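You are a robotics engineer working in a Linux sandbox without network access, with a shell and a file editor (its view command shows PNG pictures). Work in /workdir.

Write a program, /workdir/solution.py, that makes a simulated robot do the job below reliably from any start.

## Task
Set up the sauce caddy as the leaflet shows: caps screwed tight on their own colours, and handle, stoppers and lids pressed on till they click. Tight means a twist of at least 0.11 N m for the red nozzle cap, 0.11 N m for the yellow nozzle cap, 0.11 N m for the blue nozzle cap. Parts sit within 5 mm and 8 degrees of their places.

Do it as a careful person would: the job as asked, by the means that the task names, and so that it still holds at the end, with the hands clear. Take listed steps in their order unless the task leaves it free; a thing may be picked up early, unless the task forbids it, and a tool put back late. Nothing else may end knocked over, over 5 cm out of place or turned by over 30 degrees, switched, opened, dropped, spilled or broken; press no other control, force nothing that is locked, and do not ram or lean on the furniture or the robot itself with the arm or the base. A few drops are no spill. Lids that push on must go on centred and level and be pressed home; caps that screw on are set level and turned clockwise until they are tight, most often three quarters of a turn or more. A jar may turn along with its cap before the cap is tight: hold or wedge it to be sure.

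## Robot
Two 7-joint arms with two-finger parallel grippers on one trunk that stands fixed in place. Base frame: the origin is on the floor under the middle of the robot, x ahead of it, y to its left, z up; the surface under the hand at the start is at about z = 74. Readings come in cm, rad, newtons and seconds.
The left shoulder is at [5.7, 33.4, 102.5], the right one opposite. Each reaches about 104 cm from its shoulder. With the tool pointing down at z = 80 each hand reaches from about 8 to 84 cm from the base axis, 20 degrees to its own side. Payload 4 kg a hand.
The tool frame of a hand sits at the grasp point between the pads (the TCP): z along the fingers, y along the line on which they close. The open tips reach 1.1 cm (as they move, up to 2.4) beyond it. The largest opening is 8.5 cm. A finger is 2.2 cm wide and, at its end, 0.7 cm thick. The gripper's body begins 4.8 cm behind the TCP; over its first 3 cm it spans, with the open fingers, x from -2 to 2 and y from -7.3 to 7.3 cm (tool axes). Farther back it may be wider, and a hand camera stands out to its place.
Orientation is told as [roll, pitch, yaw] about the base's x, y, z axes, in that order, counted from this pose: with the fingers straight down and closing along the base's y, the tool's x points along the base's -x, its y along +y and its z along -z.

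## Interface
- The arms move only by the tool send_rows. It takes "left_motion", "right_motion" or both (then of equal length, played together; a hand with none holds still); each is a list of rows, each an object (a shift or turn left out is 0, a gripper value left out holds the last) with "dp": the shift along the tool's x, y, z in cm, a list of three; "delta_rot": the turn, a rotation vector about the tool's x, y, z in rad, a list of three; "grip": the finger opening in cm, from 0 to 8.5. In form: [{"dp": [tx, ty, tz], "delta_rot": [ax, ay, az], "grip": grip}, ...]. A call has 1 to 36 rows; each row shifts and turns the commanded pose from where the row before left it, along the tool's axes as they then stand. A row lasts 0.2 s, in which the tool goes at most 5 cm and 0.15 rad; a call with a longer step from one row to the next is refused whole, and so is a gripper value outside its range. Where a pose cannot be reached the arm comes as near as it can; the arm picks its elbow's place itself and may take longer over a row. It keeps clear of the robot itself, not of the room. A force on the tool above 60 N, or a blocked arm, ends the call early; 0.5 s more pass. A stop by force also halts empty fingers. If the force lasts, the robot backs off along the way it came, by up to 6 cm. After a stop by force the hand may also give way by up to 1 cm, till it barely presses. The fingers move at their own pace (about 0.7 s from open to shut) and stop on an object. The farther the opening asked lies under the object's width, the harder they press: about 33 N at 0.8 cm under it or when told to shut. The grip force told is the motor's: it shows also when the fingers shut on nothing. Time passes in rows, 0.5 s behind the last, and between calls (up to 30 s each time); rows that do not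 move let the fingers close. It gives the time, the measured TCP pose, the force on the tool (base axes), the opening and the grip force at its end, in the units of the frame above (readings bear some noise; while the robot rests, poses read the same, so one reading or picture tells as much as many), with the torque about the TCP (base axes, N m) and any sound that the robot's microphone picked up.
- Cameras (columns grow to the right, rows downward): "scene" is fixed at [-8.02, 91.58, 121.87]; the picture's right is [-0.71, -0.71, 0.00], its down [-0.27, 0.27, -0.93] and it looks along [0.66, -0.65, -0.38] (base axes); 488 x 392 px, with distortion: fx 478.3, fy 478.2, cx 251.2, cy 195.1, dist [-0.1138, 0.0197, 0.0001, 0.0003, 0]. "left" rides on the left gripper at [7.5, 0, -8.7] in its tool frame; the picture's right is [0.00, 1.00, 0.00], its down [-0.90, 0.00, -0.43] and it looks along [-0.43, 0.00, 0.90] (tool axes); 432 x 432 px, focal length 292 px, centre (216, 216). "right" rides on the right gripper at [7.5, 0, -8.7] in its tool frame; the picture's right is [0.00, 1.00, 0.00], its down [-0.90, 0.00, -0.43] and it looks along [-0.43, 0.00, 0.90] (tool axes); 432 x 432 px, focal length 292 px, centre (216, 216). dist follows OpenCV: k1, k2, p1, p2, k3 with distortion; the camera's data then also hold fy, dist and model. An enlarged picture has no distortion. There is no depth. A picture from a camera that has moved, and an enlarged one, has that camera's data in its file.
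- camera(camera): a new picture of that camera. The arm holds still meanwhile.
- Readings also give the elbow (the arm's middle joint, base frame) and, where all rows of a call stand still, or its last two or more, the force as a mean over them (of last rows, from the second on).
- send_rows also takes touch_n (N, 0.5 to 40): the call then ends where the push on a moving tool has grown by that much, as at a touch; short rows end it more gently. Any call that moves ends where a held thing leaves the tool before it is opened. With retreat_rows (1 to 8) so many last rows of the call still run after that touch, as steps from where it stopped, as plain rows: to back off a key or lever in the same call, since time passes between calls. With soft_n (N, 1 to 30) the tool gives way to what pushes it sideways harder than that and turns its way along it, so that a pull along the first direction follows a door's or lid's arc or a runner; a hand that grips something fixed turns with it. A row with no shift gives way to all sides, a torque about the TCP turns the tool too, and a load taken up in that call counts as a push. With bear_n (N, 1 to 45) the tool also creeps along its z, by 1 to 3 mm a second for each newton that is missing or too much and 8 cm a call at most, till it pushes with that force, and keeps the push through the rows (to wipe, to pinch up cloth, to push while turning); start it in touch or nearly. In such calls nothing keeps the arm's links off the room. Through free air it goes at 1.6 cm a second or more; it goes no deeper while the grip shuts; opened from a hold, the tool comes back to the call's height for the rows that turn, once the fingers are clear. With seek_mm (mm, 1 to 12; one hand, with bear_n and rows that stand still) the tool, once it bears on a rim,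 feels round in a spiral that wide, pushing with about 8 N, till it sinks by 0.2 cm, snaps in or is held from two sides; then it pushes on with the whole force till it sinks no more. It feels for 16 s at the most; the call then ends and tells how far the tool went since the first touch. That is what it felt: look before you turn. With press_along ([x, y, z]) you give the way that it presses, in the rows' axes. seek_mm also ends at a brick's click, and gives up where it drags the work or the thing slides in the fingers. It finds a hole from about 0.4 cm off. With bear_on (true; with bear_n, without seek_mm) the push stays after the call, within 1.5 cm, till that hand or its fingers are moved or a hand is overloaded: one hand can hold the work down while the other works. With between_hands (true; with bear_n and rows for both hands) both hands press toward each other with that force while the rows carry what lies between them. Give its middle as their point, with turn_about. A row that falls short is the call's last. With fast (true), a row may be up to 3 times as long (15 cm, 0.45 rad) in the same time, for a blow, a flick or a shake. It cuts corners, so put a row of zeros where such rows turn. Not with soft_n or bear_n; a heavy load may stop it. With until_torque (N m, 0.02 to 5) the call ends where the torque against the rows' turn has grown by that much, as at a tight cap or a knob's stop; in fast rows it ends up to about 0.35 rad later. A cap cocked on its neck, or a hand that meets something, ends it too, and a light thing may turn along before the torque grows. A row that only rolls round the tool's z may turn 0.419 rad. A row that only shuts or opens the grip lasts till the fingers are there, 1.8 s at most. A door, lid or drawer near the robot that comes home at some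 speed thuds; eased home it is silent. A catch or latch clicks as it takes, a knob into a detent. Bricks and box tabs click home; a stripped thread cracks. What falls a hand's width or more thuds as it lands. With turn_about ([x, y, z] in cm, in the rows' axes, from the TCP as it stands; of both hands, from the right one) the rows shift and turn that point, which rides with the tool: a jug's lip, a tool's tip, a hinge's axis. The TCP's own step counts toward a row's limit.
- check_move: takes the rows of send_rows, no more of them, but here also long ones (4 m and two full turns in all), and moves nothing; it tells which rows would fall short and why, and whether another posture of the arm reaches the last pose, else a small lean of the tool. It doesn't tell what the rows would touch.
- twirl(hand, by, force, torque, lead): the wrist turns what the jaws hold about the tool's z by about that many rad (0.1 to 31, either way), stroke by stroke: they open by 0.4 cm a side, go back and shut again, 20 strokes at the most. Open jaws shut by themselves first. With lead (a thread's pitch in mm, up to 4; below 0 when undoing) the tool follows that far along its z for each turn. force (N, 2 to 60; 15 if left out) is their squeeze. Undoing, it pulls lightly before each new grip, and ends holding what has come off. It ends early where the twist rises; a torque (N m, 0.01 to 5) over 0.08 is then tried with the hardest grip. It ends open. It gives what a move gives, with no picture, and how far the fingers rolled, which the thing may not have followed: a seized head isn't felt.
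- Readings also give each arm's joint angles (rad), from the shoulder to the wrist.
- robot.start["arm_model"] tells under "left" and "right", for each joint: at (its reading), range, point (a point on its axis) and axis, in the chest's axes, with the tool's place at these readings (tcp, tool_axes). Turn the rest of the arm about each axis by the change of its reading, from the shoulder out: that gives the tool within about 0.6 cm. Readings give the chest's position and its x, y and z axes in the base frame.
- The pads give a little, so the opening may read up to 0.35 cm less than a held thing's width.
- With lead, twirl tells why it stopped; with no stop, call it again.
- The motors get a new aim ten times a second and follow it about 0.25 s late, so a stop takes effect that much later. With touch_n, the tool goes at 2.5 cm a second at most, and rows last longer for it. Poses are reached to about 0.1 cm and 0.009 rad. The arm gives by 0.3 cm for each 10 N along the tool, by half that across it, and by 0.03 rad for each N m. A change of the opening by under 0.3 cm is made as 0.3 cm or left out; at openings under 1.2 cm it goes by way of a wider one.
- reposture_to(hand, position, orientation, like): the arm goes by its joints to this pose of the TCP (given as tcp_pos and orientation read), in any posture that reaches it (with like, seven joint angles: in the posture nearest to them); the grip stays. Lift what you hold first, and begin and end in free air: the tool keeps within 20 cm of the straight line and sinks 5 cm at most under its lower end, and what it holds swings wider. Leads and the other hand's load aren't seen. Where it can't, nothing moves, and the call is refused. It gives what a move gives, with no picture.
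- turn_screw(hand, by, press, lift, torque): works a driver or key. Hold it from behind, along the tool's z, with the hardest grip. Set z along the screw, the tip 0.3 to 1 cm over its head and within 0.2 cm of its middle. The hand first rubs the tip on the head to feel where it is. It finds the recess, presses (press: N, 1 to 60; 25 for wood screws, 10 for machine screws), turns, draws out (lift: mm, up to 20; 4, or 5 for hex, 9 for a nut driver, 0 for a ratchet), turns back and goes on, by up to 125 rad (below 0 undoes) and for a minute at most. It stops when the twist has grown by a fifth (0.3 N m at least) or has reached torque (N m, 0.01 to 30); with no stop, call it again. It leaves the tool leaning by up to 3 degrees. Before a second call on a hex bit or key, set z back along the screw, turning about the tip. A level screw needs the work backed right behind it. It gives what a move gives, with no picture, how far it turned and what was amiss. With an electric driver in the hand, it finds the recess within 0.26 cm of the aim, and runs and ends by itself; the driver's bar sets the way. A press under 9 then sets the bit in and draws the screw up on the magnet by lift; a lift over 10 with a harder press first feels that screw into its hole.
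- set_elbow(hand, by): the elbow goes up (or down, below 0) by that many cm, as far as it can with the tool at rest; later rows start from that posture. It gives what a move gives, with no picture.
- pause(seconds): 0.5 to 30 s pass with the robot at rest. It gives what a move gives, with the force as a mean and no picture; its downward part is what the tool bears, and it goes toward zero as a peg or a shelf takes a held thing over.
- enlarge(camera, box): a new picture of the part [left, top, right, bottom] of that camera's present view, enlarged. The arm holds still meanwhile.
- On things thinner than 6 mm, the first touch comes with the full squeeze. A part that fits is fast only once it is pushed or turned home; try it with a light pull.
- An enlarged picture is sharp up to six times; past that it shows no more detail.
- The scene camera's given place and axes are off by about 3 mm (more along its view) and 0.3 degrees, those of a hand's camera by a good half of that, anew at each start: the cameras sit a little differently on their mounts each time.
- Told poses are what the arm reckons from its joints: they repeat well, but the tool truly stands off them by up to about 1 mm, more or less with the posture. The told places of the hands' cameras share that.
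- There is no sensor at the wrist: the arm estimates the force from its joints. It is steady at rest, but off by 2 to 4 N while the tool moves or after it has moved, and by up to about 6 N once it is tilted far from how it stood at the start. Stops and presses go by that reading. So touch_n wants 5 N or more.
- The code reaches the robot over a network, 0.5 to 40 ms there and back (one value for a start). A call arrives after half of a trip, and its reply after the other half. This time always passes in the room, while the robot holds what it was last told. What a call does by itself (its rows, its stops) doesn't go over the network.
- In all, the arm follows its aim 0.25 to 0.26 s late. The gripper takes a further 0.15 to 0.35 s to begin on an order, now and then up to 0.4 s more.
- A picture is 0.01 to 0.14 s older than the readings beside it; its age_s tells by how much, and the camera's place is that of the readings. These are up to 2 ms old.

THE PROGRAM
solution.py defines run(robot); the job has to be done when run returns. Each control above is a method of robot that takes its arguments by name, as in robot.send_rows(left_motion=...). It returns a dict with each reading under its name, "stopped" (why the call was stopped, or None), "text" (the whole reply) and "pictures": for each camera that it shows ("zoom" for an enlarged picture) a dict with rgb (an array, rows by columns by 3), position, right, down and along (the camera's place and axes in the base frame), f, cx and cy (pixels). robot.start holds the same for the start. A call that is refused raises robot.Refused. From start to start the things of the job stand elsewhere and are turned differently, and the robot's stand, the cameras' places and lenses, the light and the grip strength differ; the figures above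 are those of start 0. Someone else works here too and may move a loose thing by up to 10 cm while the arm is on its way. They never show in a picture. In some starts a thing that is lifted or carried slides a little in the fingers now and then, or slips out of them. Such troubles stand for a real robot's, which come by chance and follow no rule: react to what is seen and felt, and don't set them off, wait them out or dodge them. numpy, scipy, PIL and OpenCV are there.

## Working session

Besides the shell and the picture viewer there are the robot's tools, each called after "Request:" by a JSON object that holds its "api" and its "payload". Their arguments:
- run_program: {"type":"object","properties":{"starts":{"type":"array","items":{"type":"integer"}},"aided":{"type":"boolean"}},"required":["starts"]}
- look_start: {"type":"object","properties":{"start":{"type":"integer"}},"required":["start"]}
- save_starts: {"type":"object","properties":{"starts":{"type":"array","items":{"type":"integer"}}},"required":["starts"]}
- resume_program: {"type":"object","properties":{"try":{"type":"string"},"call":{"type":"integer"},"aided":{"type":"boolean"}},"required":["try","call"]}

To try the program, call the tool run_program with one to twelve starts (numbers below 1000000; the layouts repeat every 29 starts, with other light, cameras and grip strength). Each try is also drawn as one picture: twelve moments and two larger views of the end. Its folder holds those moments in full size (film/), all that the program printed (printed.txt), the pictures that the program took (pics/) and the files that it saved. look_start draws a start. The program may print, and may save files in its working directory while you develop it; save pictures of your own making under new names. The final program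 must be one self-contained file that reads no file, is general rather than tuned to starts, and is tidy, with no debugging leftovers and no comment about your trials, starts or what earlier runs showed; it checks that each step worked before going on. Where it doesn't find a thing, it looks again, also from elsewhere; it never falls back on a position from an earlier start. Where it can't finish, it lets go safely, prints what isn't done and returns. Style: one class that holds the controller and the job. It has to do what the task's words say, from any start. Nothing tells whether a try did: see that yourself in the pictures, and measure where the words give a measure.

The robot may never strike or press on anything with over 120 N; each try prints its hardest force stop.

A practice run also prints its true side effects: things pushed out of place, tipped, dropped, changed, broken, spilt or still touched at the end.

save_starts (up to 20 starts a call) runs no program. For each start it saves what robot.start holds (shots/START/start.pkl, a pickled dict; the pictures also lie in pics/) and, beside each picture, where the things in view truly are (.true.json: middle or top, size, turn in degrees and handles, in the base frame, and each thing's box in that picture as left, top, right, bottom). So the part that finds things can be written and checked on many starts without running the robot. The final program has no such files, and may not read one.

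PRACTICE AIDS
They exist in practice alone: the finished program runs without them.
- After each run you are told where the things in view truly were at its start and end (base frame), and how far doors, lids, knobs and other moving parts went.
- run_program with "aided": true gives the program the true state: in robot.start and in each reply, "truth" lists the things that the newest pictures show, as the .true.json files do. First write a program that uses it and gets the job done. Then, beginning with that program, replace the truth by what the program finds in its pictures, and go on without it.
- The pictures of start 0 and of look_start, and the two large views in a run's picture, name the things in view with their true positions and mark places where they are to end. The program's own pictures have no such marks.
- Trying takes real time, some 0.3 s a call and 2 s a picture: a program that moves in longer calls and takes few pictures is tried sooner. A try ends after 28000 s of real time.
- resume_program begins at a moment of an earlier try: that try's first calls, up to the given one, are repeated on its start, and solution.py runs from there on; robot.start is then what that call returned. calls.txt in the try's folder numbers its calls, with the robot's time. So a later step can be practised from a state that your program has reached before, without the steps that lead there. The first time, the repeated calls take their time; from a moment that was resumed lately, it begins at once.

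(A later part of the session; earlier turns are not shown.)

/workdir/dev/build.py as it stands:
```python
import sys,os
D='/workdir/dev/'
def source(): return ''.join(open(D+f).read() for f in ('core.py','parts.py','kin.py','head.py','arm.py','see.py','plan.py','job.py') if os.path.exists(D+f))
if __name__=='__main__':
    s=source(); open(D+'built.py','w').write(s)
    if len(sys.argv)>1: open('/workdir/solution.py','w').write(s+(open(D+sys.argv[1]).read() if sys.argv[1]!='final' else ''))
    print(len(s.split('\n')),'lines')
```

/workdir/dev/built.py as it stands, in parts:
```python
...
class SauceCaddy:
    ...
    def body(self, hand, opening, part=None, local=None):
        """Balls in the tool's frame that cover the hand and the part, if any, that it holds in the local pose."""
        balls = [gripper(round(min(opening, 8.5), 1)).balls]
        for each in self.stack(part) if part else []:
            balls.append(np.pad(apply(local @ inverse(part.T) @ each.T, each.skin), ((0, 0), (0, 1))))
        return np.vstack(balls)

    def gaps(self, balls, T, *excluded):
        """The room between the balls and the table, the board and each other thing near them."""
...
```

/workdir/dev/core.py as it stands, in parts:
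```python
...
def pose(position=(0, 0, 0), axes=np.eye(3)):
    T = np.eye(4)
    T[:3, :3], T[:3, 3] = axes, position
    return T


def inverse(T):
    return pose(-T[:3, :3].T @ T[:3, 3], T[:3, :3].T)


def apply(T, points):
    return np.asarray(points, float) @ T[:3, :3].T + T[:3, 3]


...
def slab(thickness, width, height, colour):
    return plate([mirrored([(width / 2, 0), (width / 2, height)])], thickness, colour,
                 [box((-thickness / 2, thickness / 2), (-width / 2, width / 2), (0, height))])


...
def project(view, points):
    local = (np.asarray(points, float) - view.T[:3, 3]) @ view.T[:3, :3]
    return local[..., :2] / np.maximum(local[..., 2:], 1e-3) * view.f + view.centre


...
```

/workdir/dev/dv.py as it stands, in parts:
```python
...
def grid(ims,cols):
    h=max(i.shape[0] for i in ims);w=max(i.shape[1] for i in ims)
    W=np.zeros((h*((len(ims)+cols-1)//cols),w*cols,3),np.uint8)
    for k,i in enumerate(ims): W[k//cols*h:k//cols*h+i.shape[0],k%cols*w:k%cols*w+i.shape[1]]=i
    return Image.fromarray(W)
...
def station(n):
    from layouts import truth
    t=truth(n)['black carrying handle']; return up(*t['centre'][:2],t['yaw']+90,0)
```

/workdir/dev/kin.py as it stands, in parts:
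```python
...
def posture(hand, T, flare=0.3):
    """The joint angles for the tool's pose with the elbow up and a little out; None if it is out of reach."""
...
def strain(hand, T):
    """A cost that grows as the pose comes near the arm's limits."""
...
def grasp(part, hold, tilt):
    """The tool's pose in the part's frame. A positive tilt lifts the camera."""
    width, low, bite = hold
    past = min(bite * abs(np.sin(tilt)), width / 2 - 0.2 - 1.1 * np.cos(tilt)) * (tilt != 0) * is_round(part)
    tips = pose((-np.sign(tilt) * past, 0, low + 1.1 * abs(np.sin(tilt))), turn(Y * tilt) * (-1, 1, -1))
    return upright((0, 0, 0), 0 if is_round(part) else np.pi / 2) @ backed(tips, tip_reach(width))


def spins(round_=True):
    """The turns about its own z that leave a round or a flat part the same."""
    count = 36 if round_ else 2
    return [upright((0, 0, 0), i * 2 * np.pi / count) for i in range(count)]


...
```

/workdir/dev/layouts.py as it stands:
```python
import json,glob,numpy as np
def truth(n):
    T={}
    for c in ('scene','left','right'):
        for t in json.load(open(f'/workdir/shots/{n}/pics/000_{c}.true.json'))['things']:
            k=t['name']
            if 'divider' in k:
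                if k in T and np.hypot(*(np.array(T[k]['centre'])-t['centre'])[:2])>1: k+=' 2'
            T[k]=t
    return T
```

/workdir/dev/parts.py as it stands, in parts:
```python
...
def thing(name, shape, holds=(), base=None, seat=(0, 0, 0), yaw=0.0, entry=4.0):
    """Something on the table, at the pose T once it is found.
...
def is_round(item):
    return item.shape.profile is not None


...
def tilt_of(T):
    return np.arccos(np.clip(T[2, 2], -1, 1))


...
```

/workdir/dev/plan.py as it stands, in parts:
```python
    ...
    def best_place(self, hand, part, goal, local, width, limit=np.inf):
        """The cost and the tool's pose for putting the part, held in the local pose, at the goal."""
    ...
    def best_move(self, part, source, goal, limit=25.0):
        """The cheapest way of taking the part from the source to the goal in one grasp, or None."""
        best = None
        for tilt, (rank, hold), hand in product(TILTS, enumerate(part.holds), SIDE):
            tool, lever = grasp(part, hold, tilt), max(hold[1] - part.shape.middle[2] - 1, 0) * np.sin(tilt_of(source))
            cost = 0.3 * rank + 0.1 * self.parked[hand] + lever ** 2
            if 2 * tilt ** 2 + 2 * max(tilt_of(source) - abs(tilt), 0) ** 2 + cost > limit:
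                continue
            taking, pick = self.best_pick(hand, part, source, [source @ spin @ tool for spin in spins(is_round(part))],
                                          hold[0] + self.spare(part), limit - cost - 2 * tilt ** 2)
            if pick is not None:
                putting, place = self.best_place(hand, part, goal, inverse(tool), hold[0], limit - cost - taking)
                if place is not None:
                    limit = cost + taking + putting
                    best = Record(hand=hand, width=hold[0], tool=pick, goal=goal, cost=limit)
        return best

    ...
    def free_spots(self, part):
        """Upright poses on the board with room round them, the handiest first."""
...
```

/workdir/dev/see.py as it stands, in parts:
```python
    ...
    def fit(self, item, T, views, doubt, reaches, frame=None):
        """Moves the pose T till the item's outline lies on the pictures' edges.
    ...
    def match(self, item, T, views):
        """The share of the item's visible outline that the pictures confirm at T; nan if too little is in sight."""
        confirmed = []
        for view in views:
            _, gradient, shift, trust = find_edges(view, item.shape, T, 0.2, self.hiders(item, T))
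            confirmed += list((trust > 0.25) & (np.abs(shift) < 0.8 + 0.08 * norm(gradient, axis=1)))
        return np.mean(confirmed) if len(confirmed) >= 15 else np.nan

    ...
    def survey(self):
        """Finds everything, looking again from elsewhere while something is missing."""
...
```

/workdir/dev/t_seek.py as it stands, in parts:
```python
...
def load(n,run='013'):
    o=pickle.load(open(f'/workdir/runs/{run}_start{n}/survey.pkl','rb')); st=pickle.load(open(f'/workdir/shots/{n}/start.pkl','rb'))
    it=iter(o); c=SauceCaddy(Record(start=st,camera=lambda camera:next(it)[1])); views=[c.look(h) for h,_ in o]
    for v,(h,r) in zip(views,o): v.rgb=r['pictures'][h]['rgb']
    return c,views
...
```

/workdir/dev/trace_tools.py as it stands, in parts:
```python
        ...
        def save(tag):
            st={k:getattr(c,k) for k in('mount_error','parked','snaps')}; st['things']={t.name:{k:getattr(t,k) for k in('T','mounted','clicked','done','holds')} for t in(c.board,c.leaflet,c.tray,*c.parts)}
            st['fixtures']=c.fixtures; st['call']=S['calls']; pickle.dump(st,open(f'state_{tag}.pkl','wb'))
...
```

```bash
cd /workdir; python3 - <<'E'
s=open('/workdir/dev/kin.py').read()
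s=s.replace('''    past = min(bite * abs(np.sin(tilt)), width / 2 - 0.2 - 1.1 * np.cos(tilt)) * (tilt != 0) * is_round(part)
''','''    past = bite * abs(np.sin(tilt))
    if is_round(part) and abs(tilt) > 0.6:
        past = min(past, width / 2 - 0.2 - 1.1 * np.cos(tilt))
''')
open('/workdir/dev/kin.py','w').write(s)
s=open('/workdir/dev/plan.py').read()
s=s.replace("cost = 0.3 * rank + 0.1 * self.parked[hand] + lever ** 2","cost = 0.3 * rank + 0.1 * self.parked[hand] + lever ** 2 + 0.7 * (tilt != 0)")
open('/workdir/dev/plan.py','w').write(s)
E
python3 dev/build.py; cat > /tmp/d.py <<'E'
import sys; sys.path.insert(0,'/workdir/dev')
from t_seek import *
def P(T): return '[%.1f %.1f %.1f|t%.0f y%.0f]'%(*T[:3,3],np.degrees(min(tilt_of(T),np.pi-tilt_of(T))),np.degrees(np.arctan2(-T[0,1],T[1,1])))
c,views=load(1); c.overview=lambda v,s:v.extend(views) if not s else None; c.look=lambda h:views[0]; c.survey()
pickle.dump(c.__dict__|{'robot':None},open('/tmp/c1.pkl','wb'))
for p,hand in((c.kit.shaker[0],'right'),(c.kit.stoppers[2],'left'),(c.kit.stoppers[0],'left')):
    L=inverse(c.board.T)@p.T; print(p.name,L[:3,3].round(1),L[:3,2].round(2),p.T[:3,2].round(2))
    for hold in p.holds:
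      for tilt in (.8,1.05,1.3,1.57,-1.05,-1.3):
        tools=[p.T@s@grasp(p,hold,tilt) for s in spins()]; tool=min(tools,key=lambda T:T[2,2]); balls=c.body(hand,hold[0]+1.7)
        q=posture(hand,tool)
        spot=c.free_spots(p)[0]
        print(hold,tilt,P(tool),'strain %.1f'%strain(hand,tool),q is not None and q[4:].round(1),c.gaps(balls,tool,p).round(1),'stage %.1f'%c.best_place(hand,p,spot,inverse(grasp(p,hold,tilt)),hold[0])[0],spot[:2,3].round())
E
OMP_NUM_THREADS=1 python3 /tmp/d.py
```

```text
1497 linesTraceback (most recent call last):
  File "/tmp/d.py", line 5, in <module>
    pickle.dump(c.__dict__|{'robot':None},open('/tmp/c1.pkl','wb'))
    ~~~~~~~~~~~^^^^^^^^^^^^^^^^^^^^^^^^^^^^^^^^^^^^^^^^^^^^^^^^^^^^
_pickle.PicklingError: Can't pickle <function <lambda> at 0x7fc6e68dd3a0>: attribute lookup <lambda> on __main__ failed
```

```bash
cd /workdir; sed -i "s/{'robot':None}/{'robot':None,'look':None,'overview':None}/" /tmp/d.py; OMP_NUM_THREADS=1 python3 /tmp/d.py
```

```text
shaker [ -3.5 -44.8   2.3] [-0. -1. -0.] [ 0.24 -0.97 -0.  ]
(4.56, 6.2, 0.6) 0.8 [61.8 -37.5 77.4|t44 y104] strain 0.0 [-0.3  1.5 -0.9] [ 1.3  3.  -7.3] stage 1.3 [53. -6.]
(4.56, 6.2, 0.6) 1.05 [61.8 -37.2 77.7|t30 y104] strain 0.0 [-0.2  1.2 -1. ] [ 1.5  3.  -6.4] stage 2.4 [53. -6.]
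(4.56, 6.2, 0.6) 1.3 [61.7 -36.8 77.8|t16 y104] strain 0.0 [ 0.1  1.  -1.2] [ 1.7  3.  -4.6] stage 4.8 [53. -6.]
(4.56, 6.2, 0.6) 1.57 [61.5 -36.3 77.9|t0 y104] strain 0.0 [ 0.4  0.9 -1.6] [ 2.  3. -2.] stage inf [53. -6.]
(4.56, 6.2, 0.6) -1.05 [61.8 -37.2 77.7|t30 y-76] strain 0.1 [-0.2  1.2  2.2] [ 1.5  3.  -3.8] stage 2.2 [53. -6.]
(4.56, 6.2, 0.6) -1.3 [61.7 -36.8 77.8|t16 y-76] strain 0.0 [0.1 1.  1.9] [ 1.7  3.  -1.5] stage 4.7 [53. -6.]
(4.56, 4.6, 1.4) 0.8 [61.5 -35.9 76.8|t44 y104] strain 0.0 [-0.3  1.4 -0.9] [ 0.8  3.  -7.4] stage 1.3 [53. -6.]
(4.56, 4.6, 1.4) 1.05 [61.4 -35.7 77.0|t30 y104] strain 0.0 [-0.2  1.2 -1. ] [ 0.8  3.  -5.8] stage 2.5 [53. -6.]
(4.56, 4.6, 1.4) 1.3 [61.3 -35.3 77.0|t16 y104] strain 0.0 [ 0.1  1.  -1.2] [ 1.   3.  -3.5] stage inf [53. -6.]
(4.56, 4.6, 1.4) 1.57 [61.2 -34.8 77.1|t0 y104] strain 0.0 [ 0.4  0.9 -1.6] [ 1.2  3.  -0.5] stage inf [53. -6.]
(4.56, 4.6, 1.4) -1.05 [61.4 -35.7 77.0|t30 y-76] strain 0.0 [-0.2  1.2  2.1] [ 0.8  3.  -3.1] stage 2.2 [53. -6.]
(4.56, 4.6, 1.4) -1.3 [61.3 -35.3 77.0|t16 y-76] strain 0.0 [0.1 1.  1.9] [ 1.   3.  -0.4] stage inf [53. -6.]
blue stopper [17.4 35.8  1.1] [-1. -0. -0.] [-0.97 -0.25  0.  ]
(1.65, 0.35, 0.6) 0.8 [57.4 53.3 76.7|t44 y14] strain inf [3.1 0.7 0.4] [ 0.3 -0.1 -0.6 -1.7  2.8  2.3] stage 1.5 [53. -6.]
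(1.65, 0.35, 0.6) 1.05 [57.7 53.4 76.9|t30 y14] strain inf [2.3 0.2 1.2] [ 0.3 -0.3  0.1 -0.7  4.1  2.3] stage 6.2 [53. -6.]
(1.65, 0.35, 0.6) 1.3 [58.2 53.5 76.8|t16 y14] strain inf [0.7 0.4 2.7] [ 0.3 -0.2  1.7  1.3  2.2] stage inf [53. -6.]
(1.65, 0.35, 0.6) 1.57 [58.7 53.7 76.7|t0 y14] strain inf [0.4 0.9 3. ] [ 0.3 -0.2  4.   7.8  4.   2.2] stage inf [53. -6.]
(1.65, 0.35, 0.6) -1.05 [57.7 53.4 76.9|t30 y-166] strain inf [ 2.3  0.2 -2. ] [ 0.3 -0.3  0.1  1.6  4.   2.2] stage inf [53. -6.]
(1.65, 0.35, 0.6) -1.3 [58.2 53.5 76.8|t16 y-166] strain 0.5 [ 0.7  0.4 -0.4] [ 0.3 -0.2  7.1  7.9  1.7  2.2] stage inf [53. -6.]
yellow stopper [17.  43.2  1.1] [-0.54 -0.84 -0.  ] [-0.32 -0.95  0.  ]
(1.65, 0.35, 0.6) 0.8 [57.0 58.5 76.7|t44 y71] strain 0.0 [1.7 1.  0.6] [ 0.3  0.1  4.1  5.2 -2.2  1.2  2.6  1.3] stage 1.5 [53. -6.]
(1.65, 0.35, 0.6) 1.05 [57.1 58.8 76.9|t30 y71] strain 0.0 [1.4 0.7 1. ] [ 0.3  0.2  4.9 -0.6  2.   3.5  2. ] stage 6.2 [53. -6.]
(1.65, 0.35, 0.6) 1.3 [57.3 59.2 76.8|t16 y71] strain 0.0 [0.8 0.7 1.6] [0.3 0.  1.7 5.2 2.7] stage inf [53. -6.]
(1.65, 0.35, 0.6) 1.57 [57.4 59.8 76.7|t0 y71] strain 0.0 [0.4 0.9 2.1] [ 0.3 -0.   3.5] stage inf [53. -6.]
(1.65, 0.35, 0.6) -1.05 [57.1 58.8 76.9|t30 y-109] strain 0.0 [ 1.4  0.7 -2.1] [0.3 0.2 4.8 2.2 3.5 2. ] stage inf [53. -6.]
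(1.65, 0.35, 0.6) -1.3 [57.3 59.2 76.8|t16 y-109] strain 0.0 [ 0.8  0.7 -1.5] [0.3 0.  5.1 2.7] stage inf [53. -6.]
```

```bash
cd /workdir; cat > /tmp/d2.py <<'E'
import sys; sys.path.insert(0,'/workdir/dev')
from t_seek import *
ims=[]
for n in (1,3,7,14,15,18):
    c,views=load(n); B=dv.station(n)@pose((-7,26.5,74))
    for i in (7,8):
        v=views[i]; im=cv2.resize(v.rgb,None,fx=1,fy=1).copy()
        for y in (-50,-55,-60,-65,-70,-75):
            pts=project(v,apply(B,[(x,y,0) for x in np.arange(-20,36,5)]))
            for p,x in zip(pts,np.arange(-20,36,5)):
                if abs(p).max()<1000: cv2.circle(im,tuple(p.astype(int)),2,(255,0,0) if y%10==0 and x%10==0 else (0,0,255),-1)
            p=project(v,apply(B,(0,y,0))); cv2.putText(im,str(y),tuple(p.astype(int)),0,.4,(255,0,255))
        ims.append(im)
dv.grid(ims,4).save('/tmp/a.png')
c,views=load(1); ims=[]
for p in([58,60,74.8],[59,54,74.8]):
    for v in views[:3]+views[6:7]:
        u=project(v,p).astype(int)
        if (u>15).all() and (u<417).all(): ims.append(cv2.resize(v.rgb[u[1]-15:u[1]+15,u[0]-15:u[0]+15],None,fx=8,fy=8,interpolation=cv2.INTER_CUBIC))
dv.grid(ims,4).save('/tmp/b.png')
E
python3 /tmp/d2.py
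```

```text
(no output)
```

View /tmp/a.png

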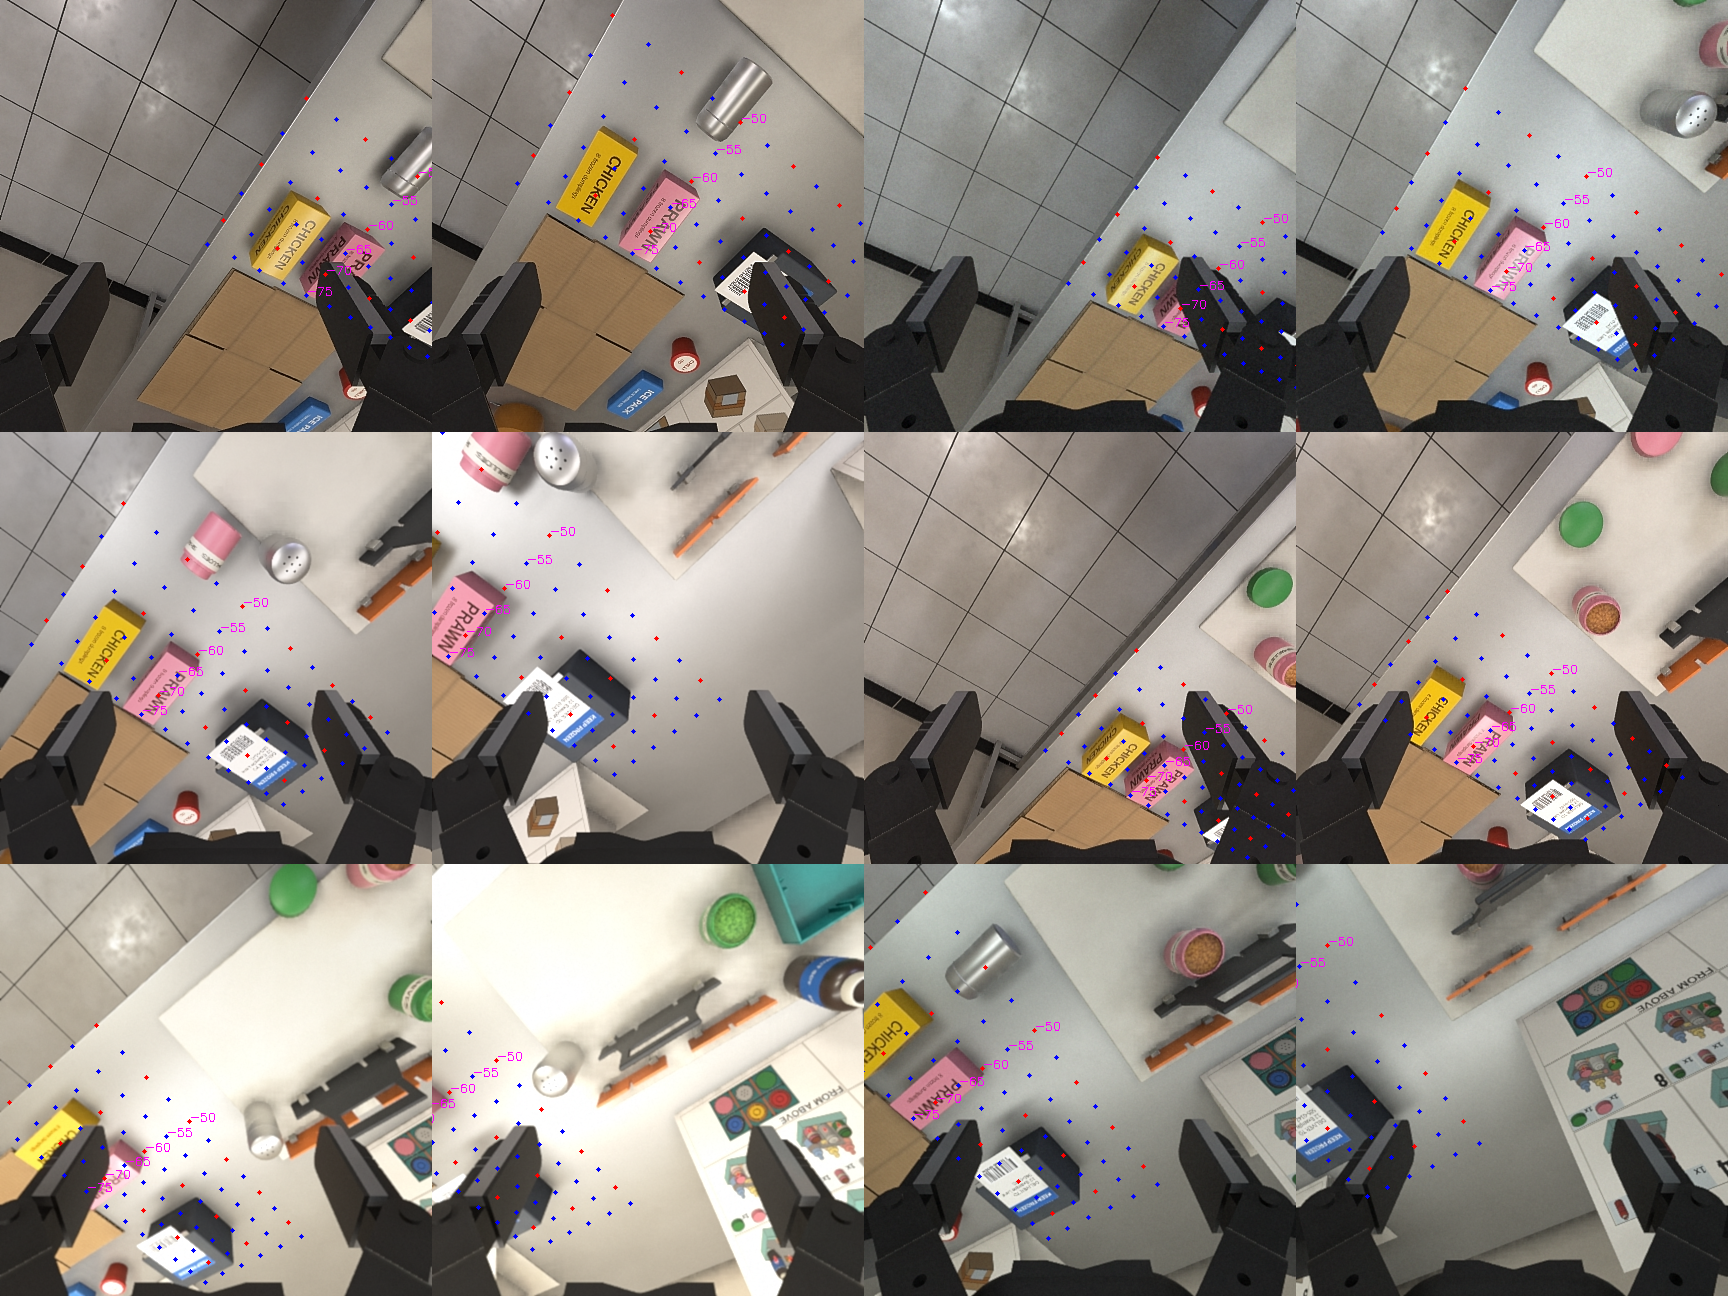

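```bash
cd /workdir; cat > /tmp/d3.py <<'E'
import sys; sys.path.insert(0,'/workdir/dev')
from t_seek import *
for n in (1,18):
  c,views=load(n); B=dv.station(n)@pose((-7,26.5,74)); V=views[7:10]
  for col,x,y,w,l,hs in(('yellow',-12,-64.5,5.5,11,(2,3,4,5,6)),('pink',-2.5,-64.5,5.5,11,(2,3,4,5,6)),('black',16,-65,9,7,(5,7,9,11,13))):
    out=[]
    for h in hs:
      best=(0,)
      for dw in(-1,0,1):
        for dl in(-1,0,1):
          it=thing('x',slab(w+dw,l+dl,h,col)); T=c.fit(it,B@pose((x,y,0)),V,(2,2,.001,.001,.001,.1),(2,1.5,1,.6,.4,.3)); best=max(best,(round(float(c.match(it,T,V)),2),h,w+dw,l+dl,*apply(inverse(B),T[:3,3])[:2].round(1).tolist()))
      out.append(best)
    print(col,out)
E
python3 /tmp/d3.py
```

```text
yellow [(0.47, 2, 5.5, 10, -11.5, -65.7), (0.6, 3, 5.5, 10, -11.5, -65.7), (0.92, 4, 5.5, 12, -11.3, -66.7), (0.56, 5, 5.5, 10, -11.5, -65.7), (0.55, 6, 4.5, 11, -11.8, -66.2)]
pink [(0.73, 2, 5.5, 10, -1.3, -65.6), (0.88, 3, 5.5, 12, -1.2, -66.6), (0.96, 4, 5.5, 12, -1.2, -66.7), (0.76, 5, 5.5, 12, -1.2, -66.6), (0.71, 6, 4.5, 12, -1.7, -66.6)]
black [(0.44, 5, 10, 6, 17.8, -65.3), (0.45, 7, 10, 6, 17.8, -65.5), (0.4, 9, 10, 6, 17.8, -65.3), (0.49, 11, 10, 6, 17.8, -66.0), (0.4, 13, 10, 6, 17.8, -65.1)]
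yellow [(0.51, 2, 4.5, 11, -11.8, -65.9), (0.5, 3, 5.5, 12, -12.0, -66.6), (0.57, 4, 4.5, 12, -11.8, -66.5), (0.61, 5, 4.5, 10, -11.7, -65.4), (0.51, 6, 4.5, 12, -11.7, -66.4)]
pink [(0.83, 2, 5.5, 12, -1.6, -66.5), (0.81, 3, 5.5, 11, -1.7, -66.0), (0.89, 4, 5.5, 12, -1.7, -66.4), (0.86, 5, 5.5, 11, -1.7, -65.9), (0.67, 6, 5.5, 10, -1.8, -65.5)]
black [(0.54, 5, 10, 7, 17.9, -62.6), (0.54, 7, 10, 7, 18.0, -62.6), (0.55, 9, 9, 8, 17.5, -63.2), (0.6, 11, 10, 8, 18.0, -63.1), (0.53, 13, 10, 8, 18.0, -63.1)]
```

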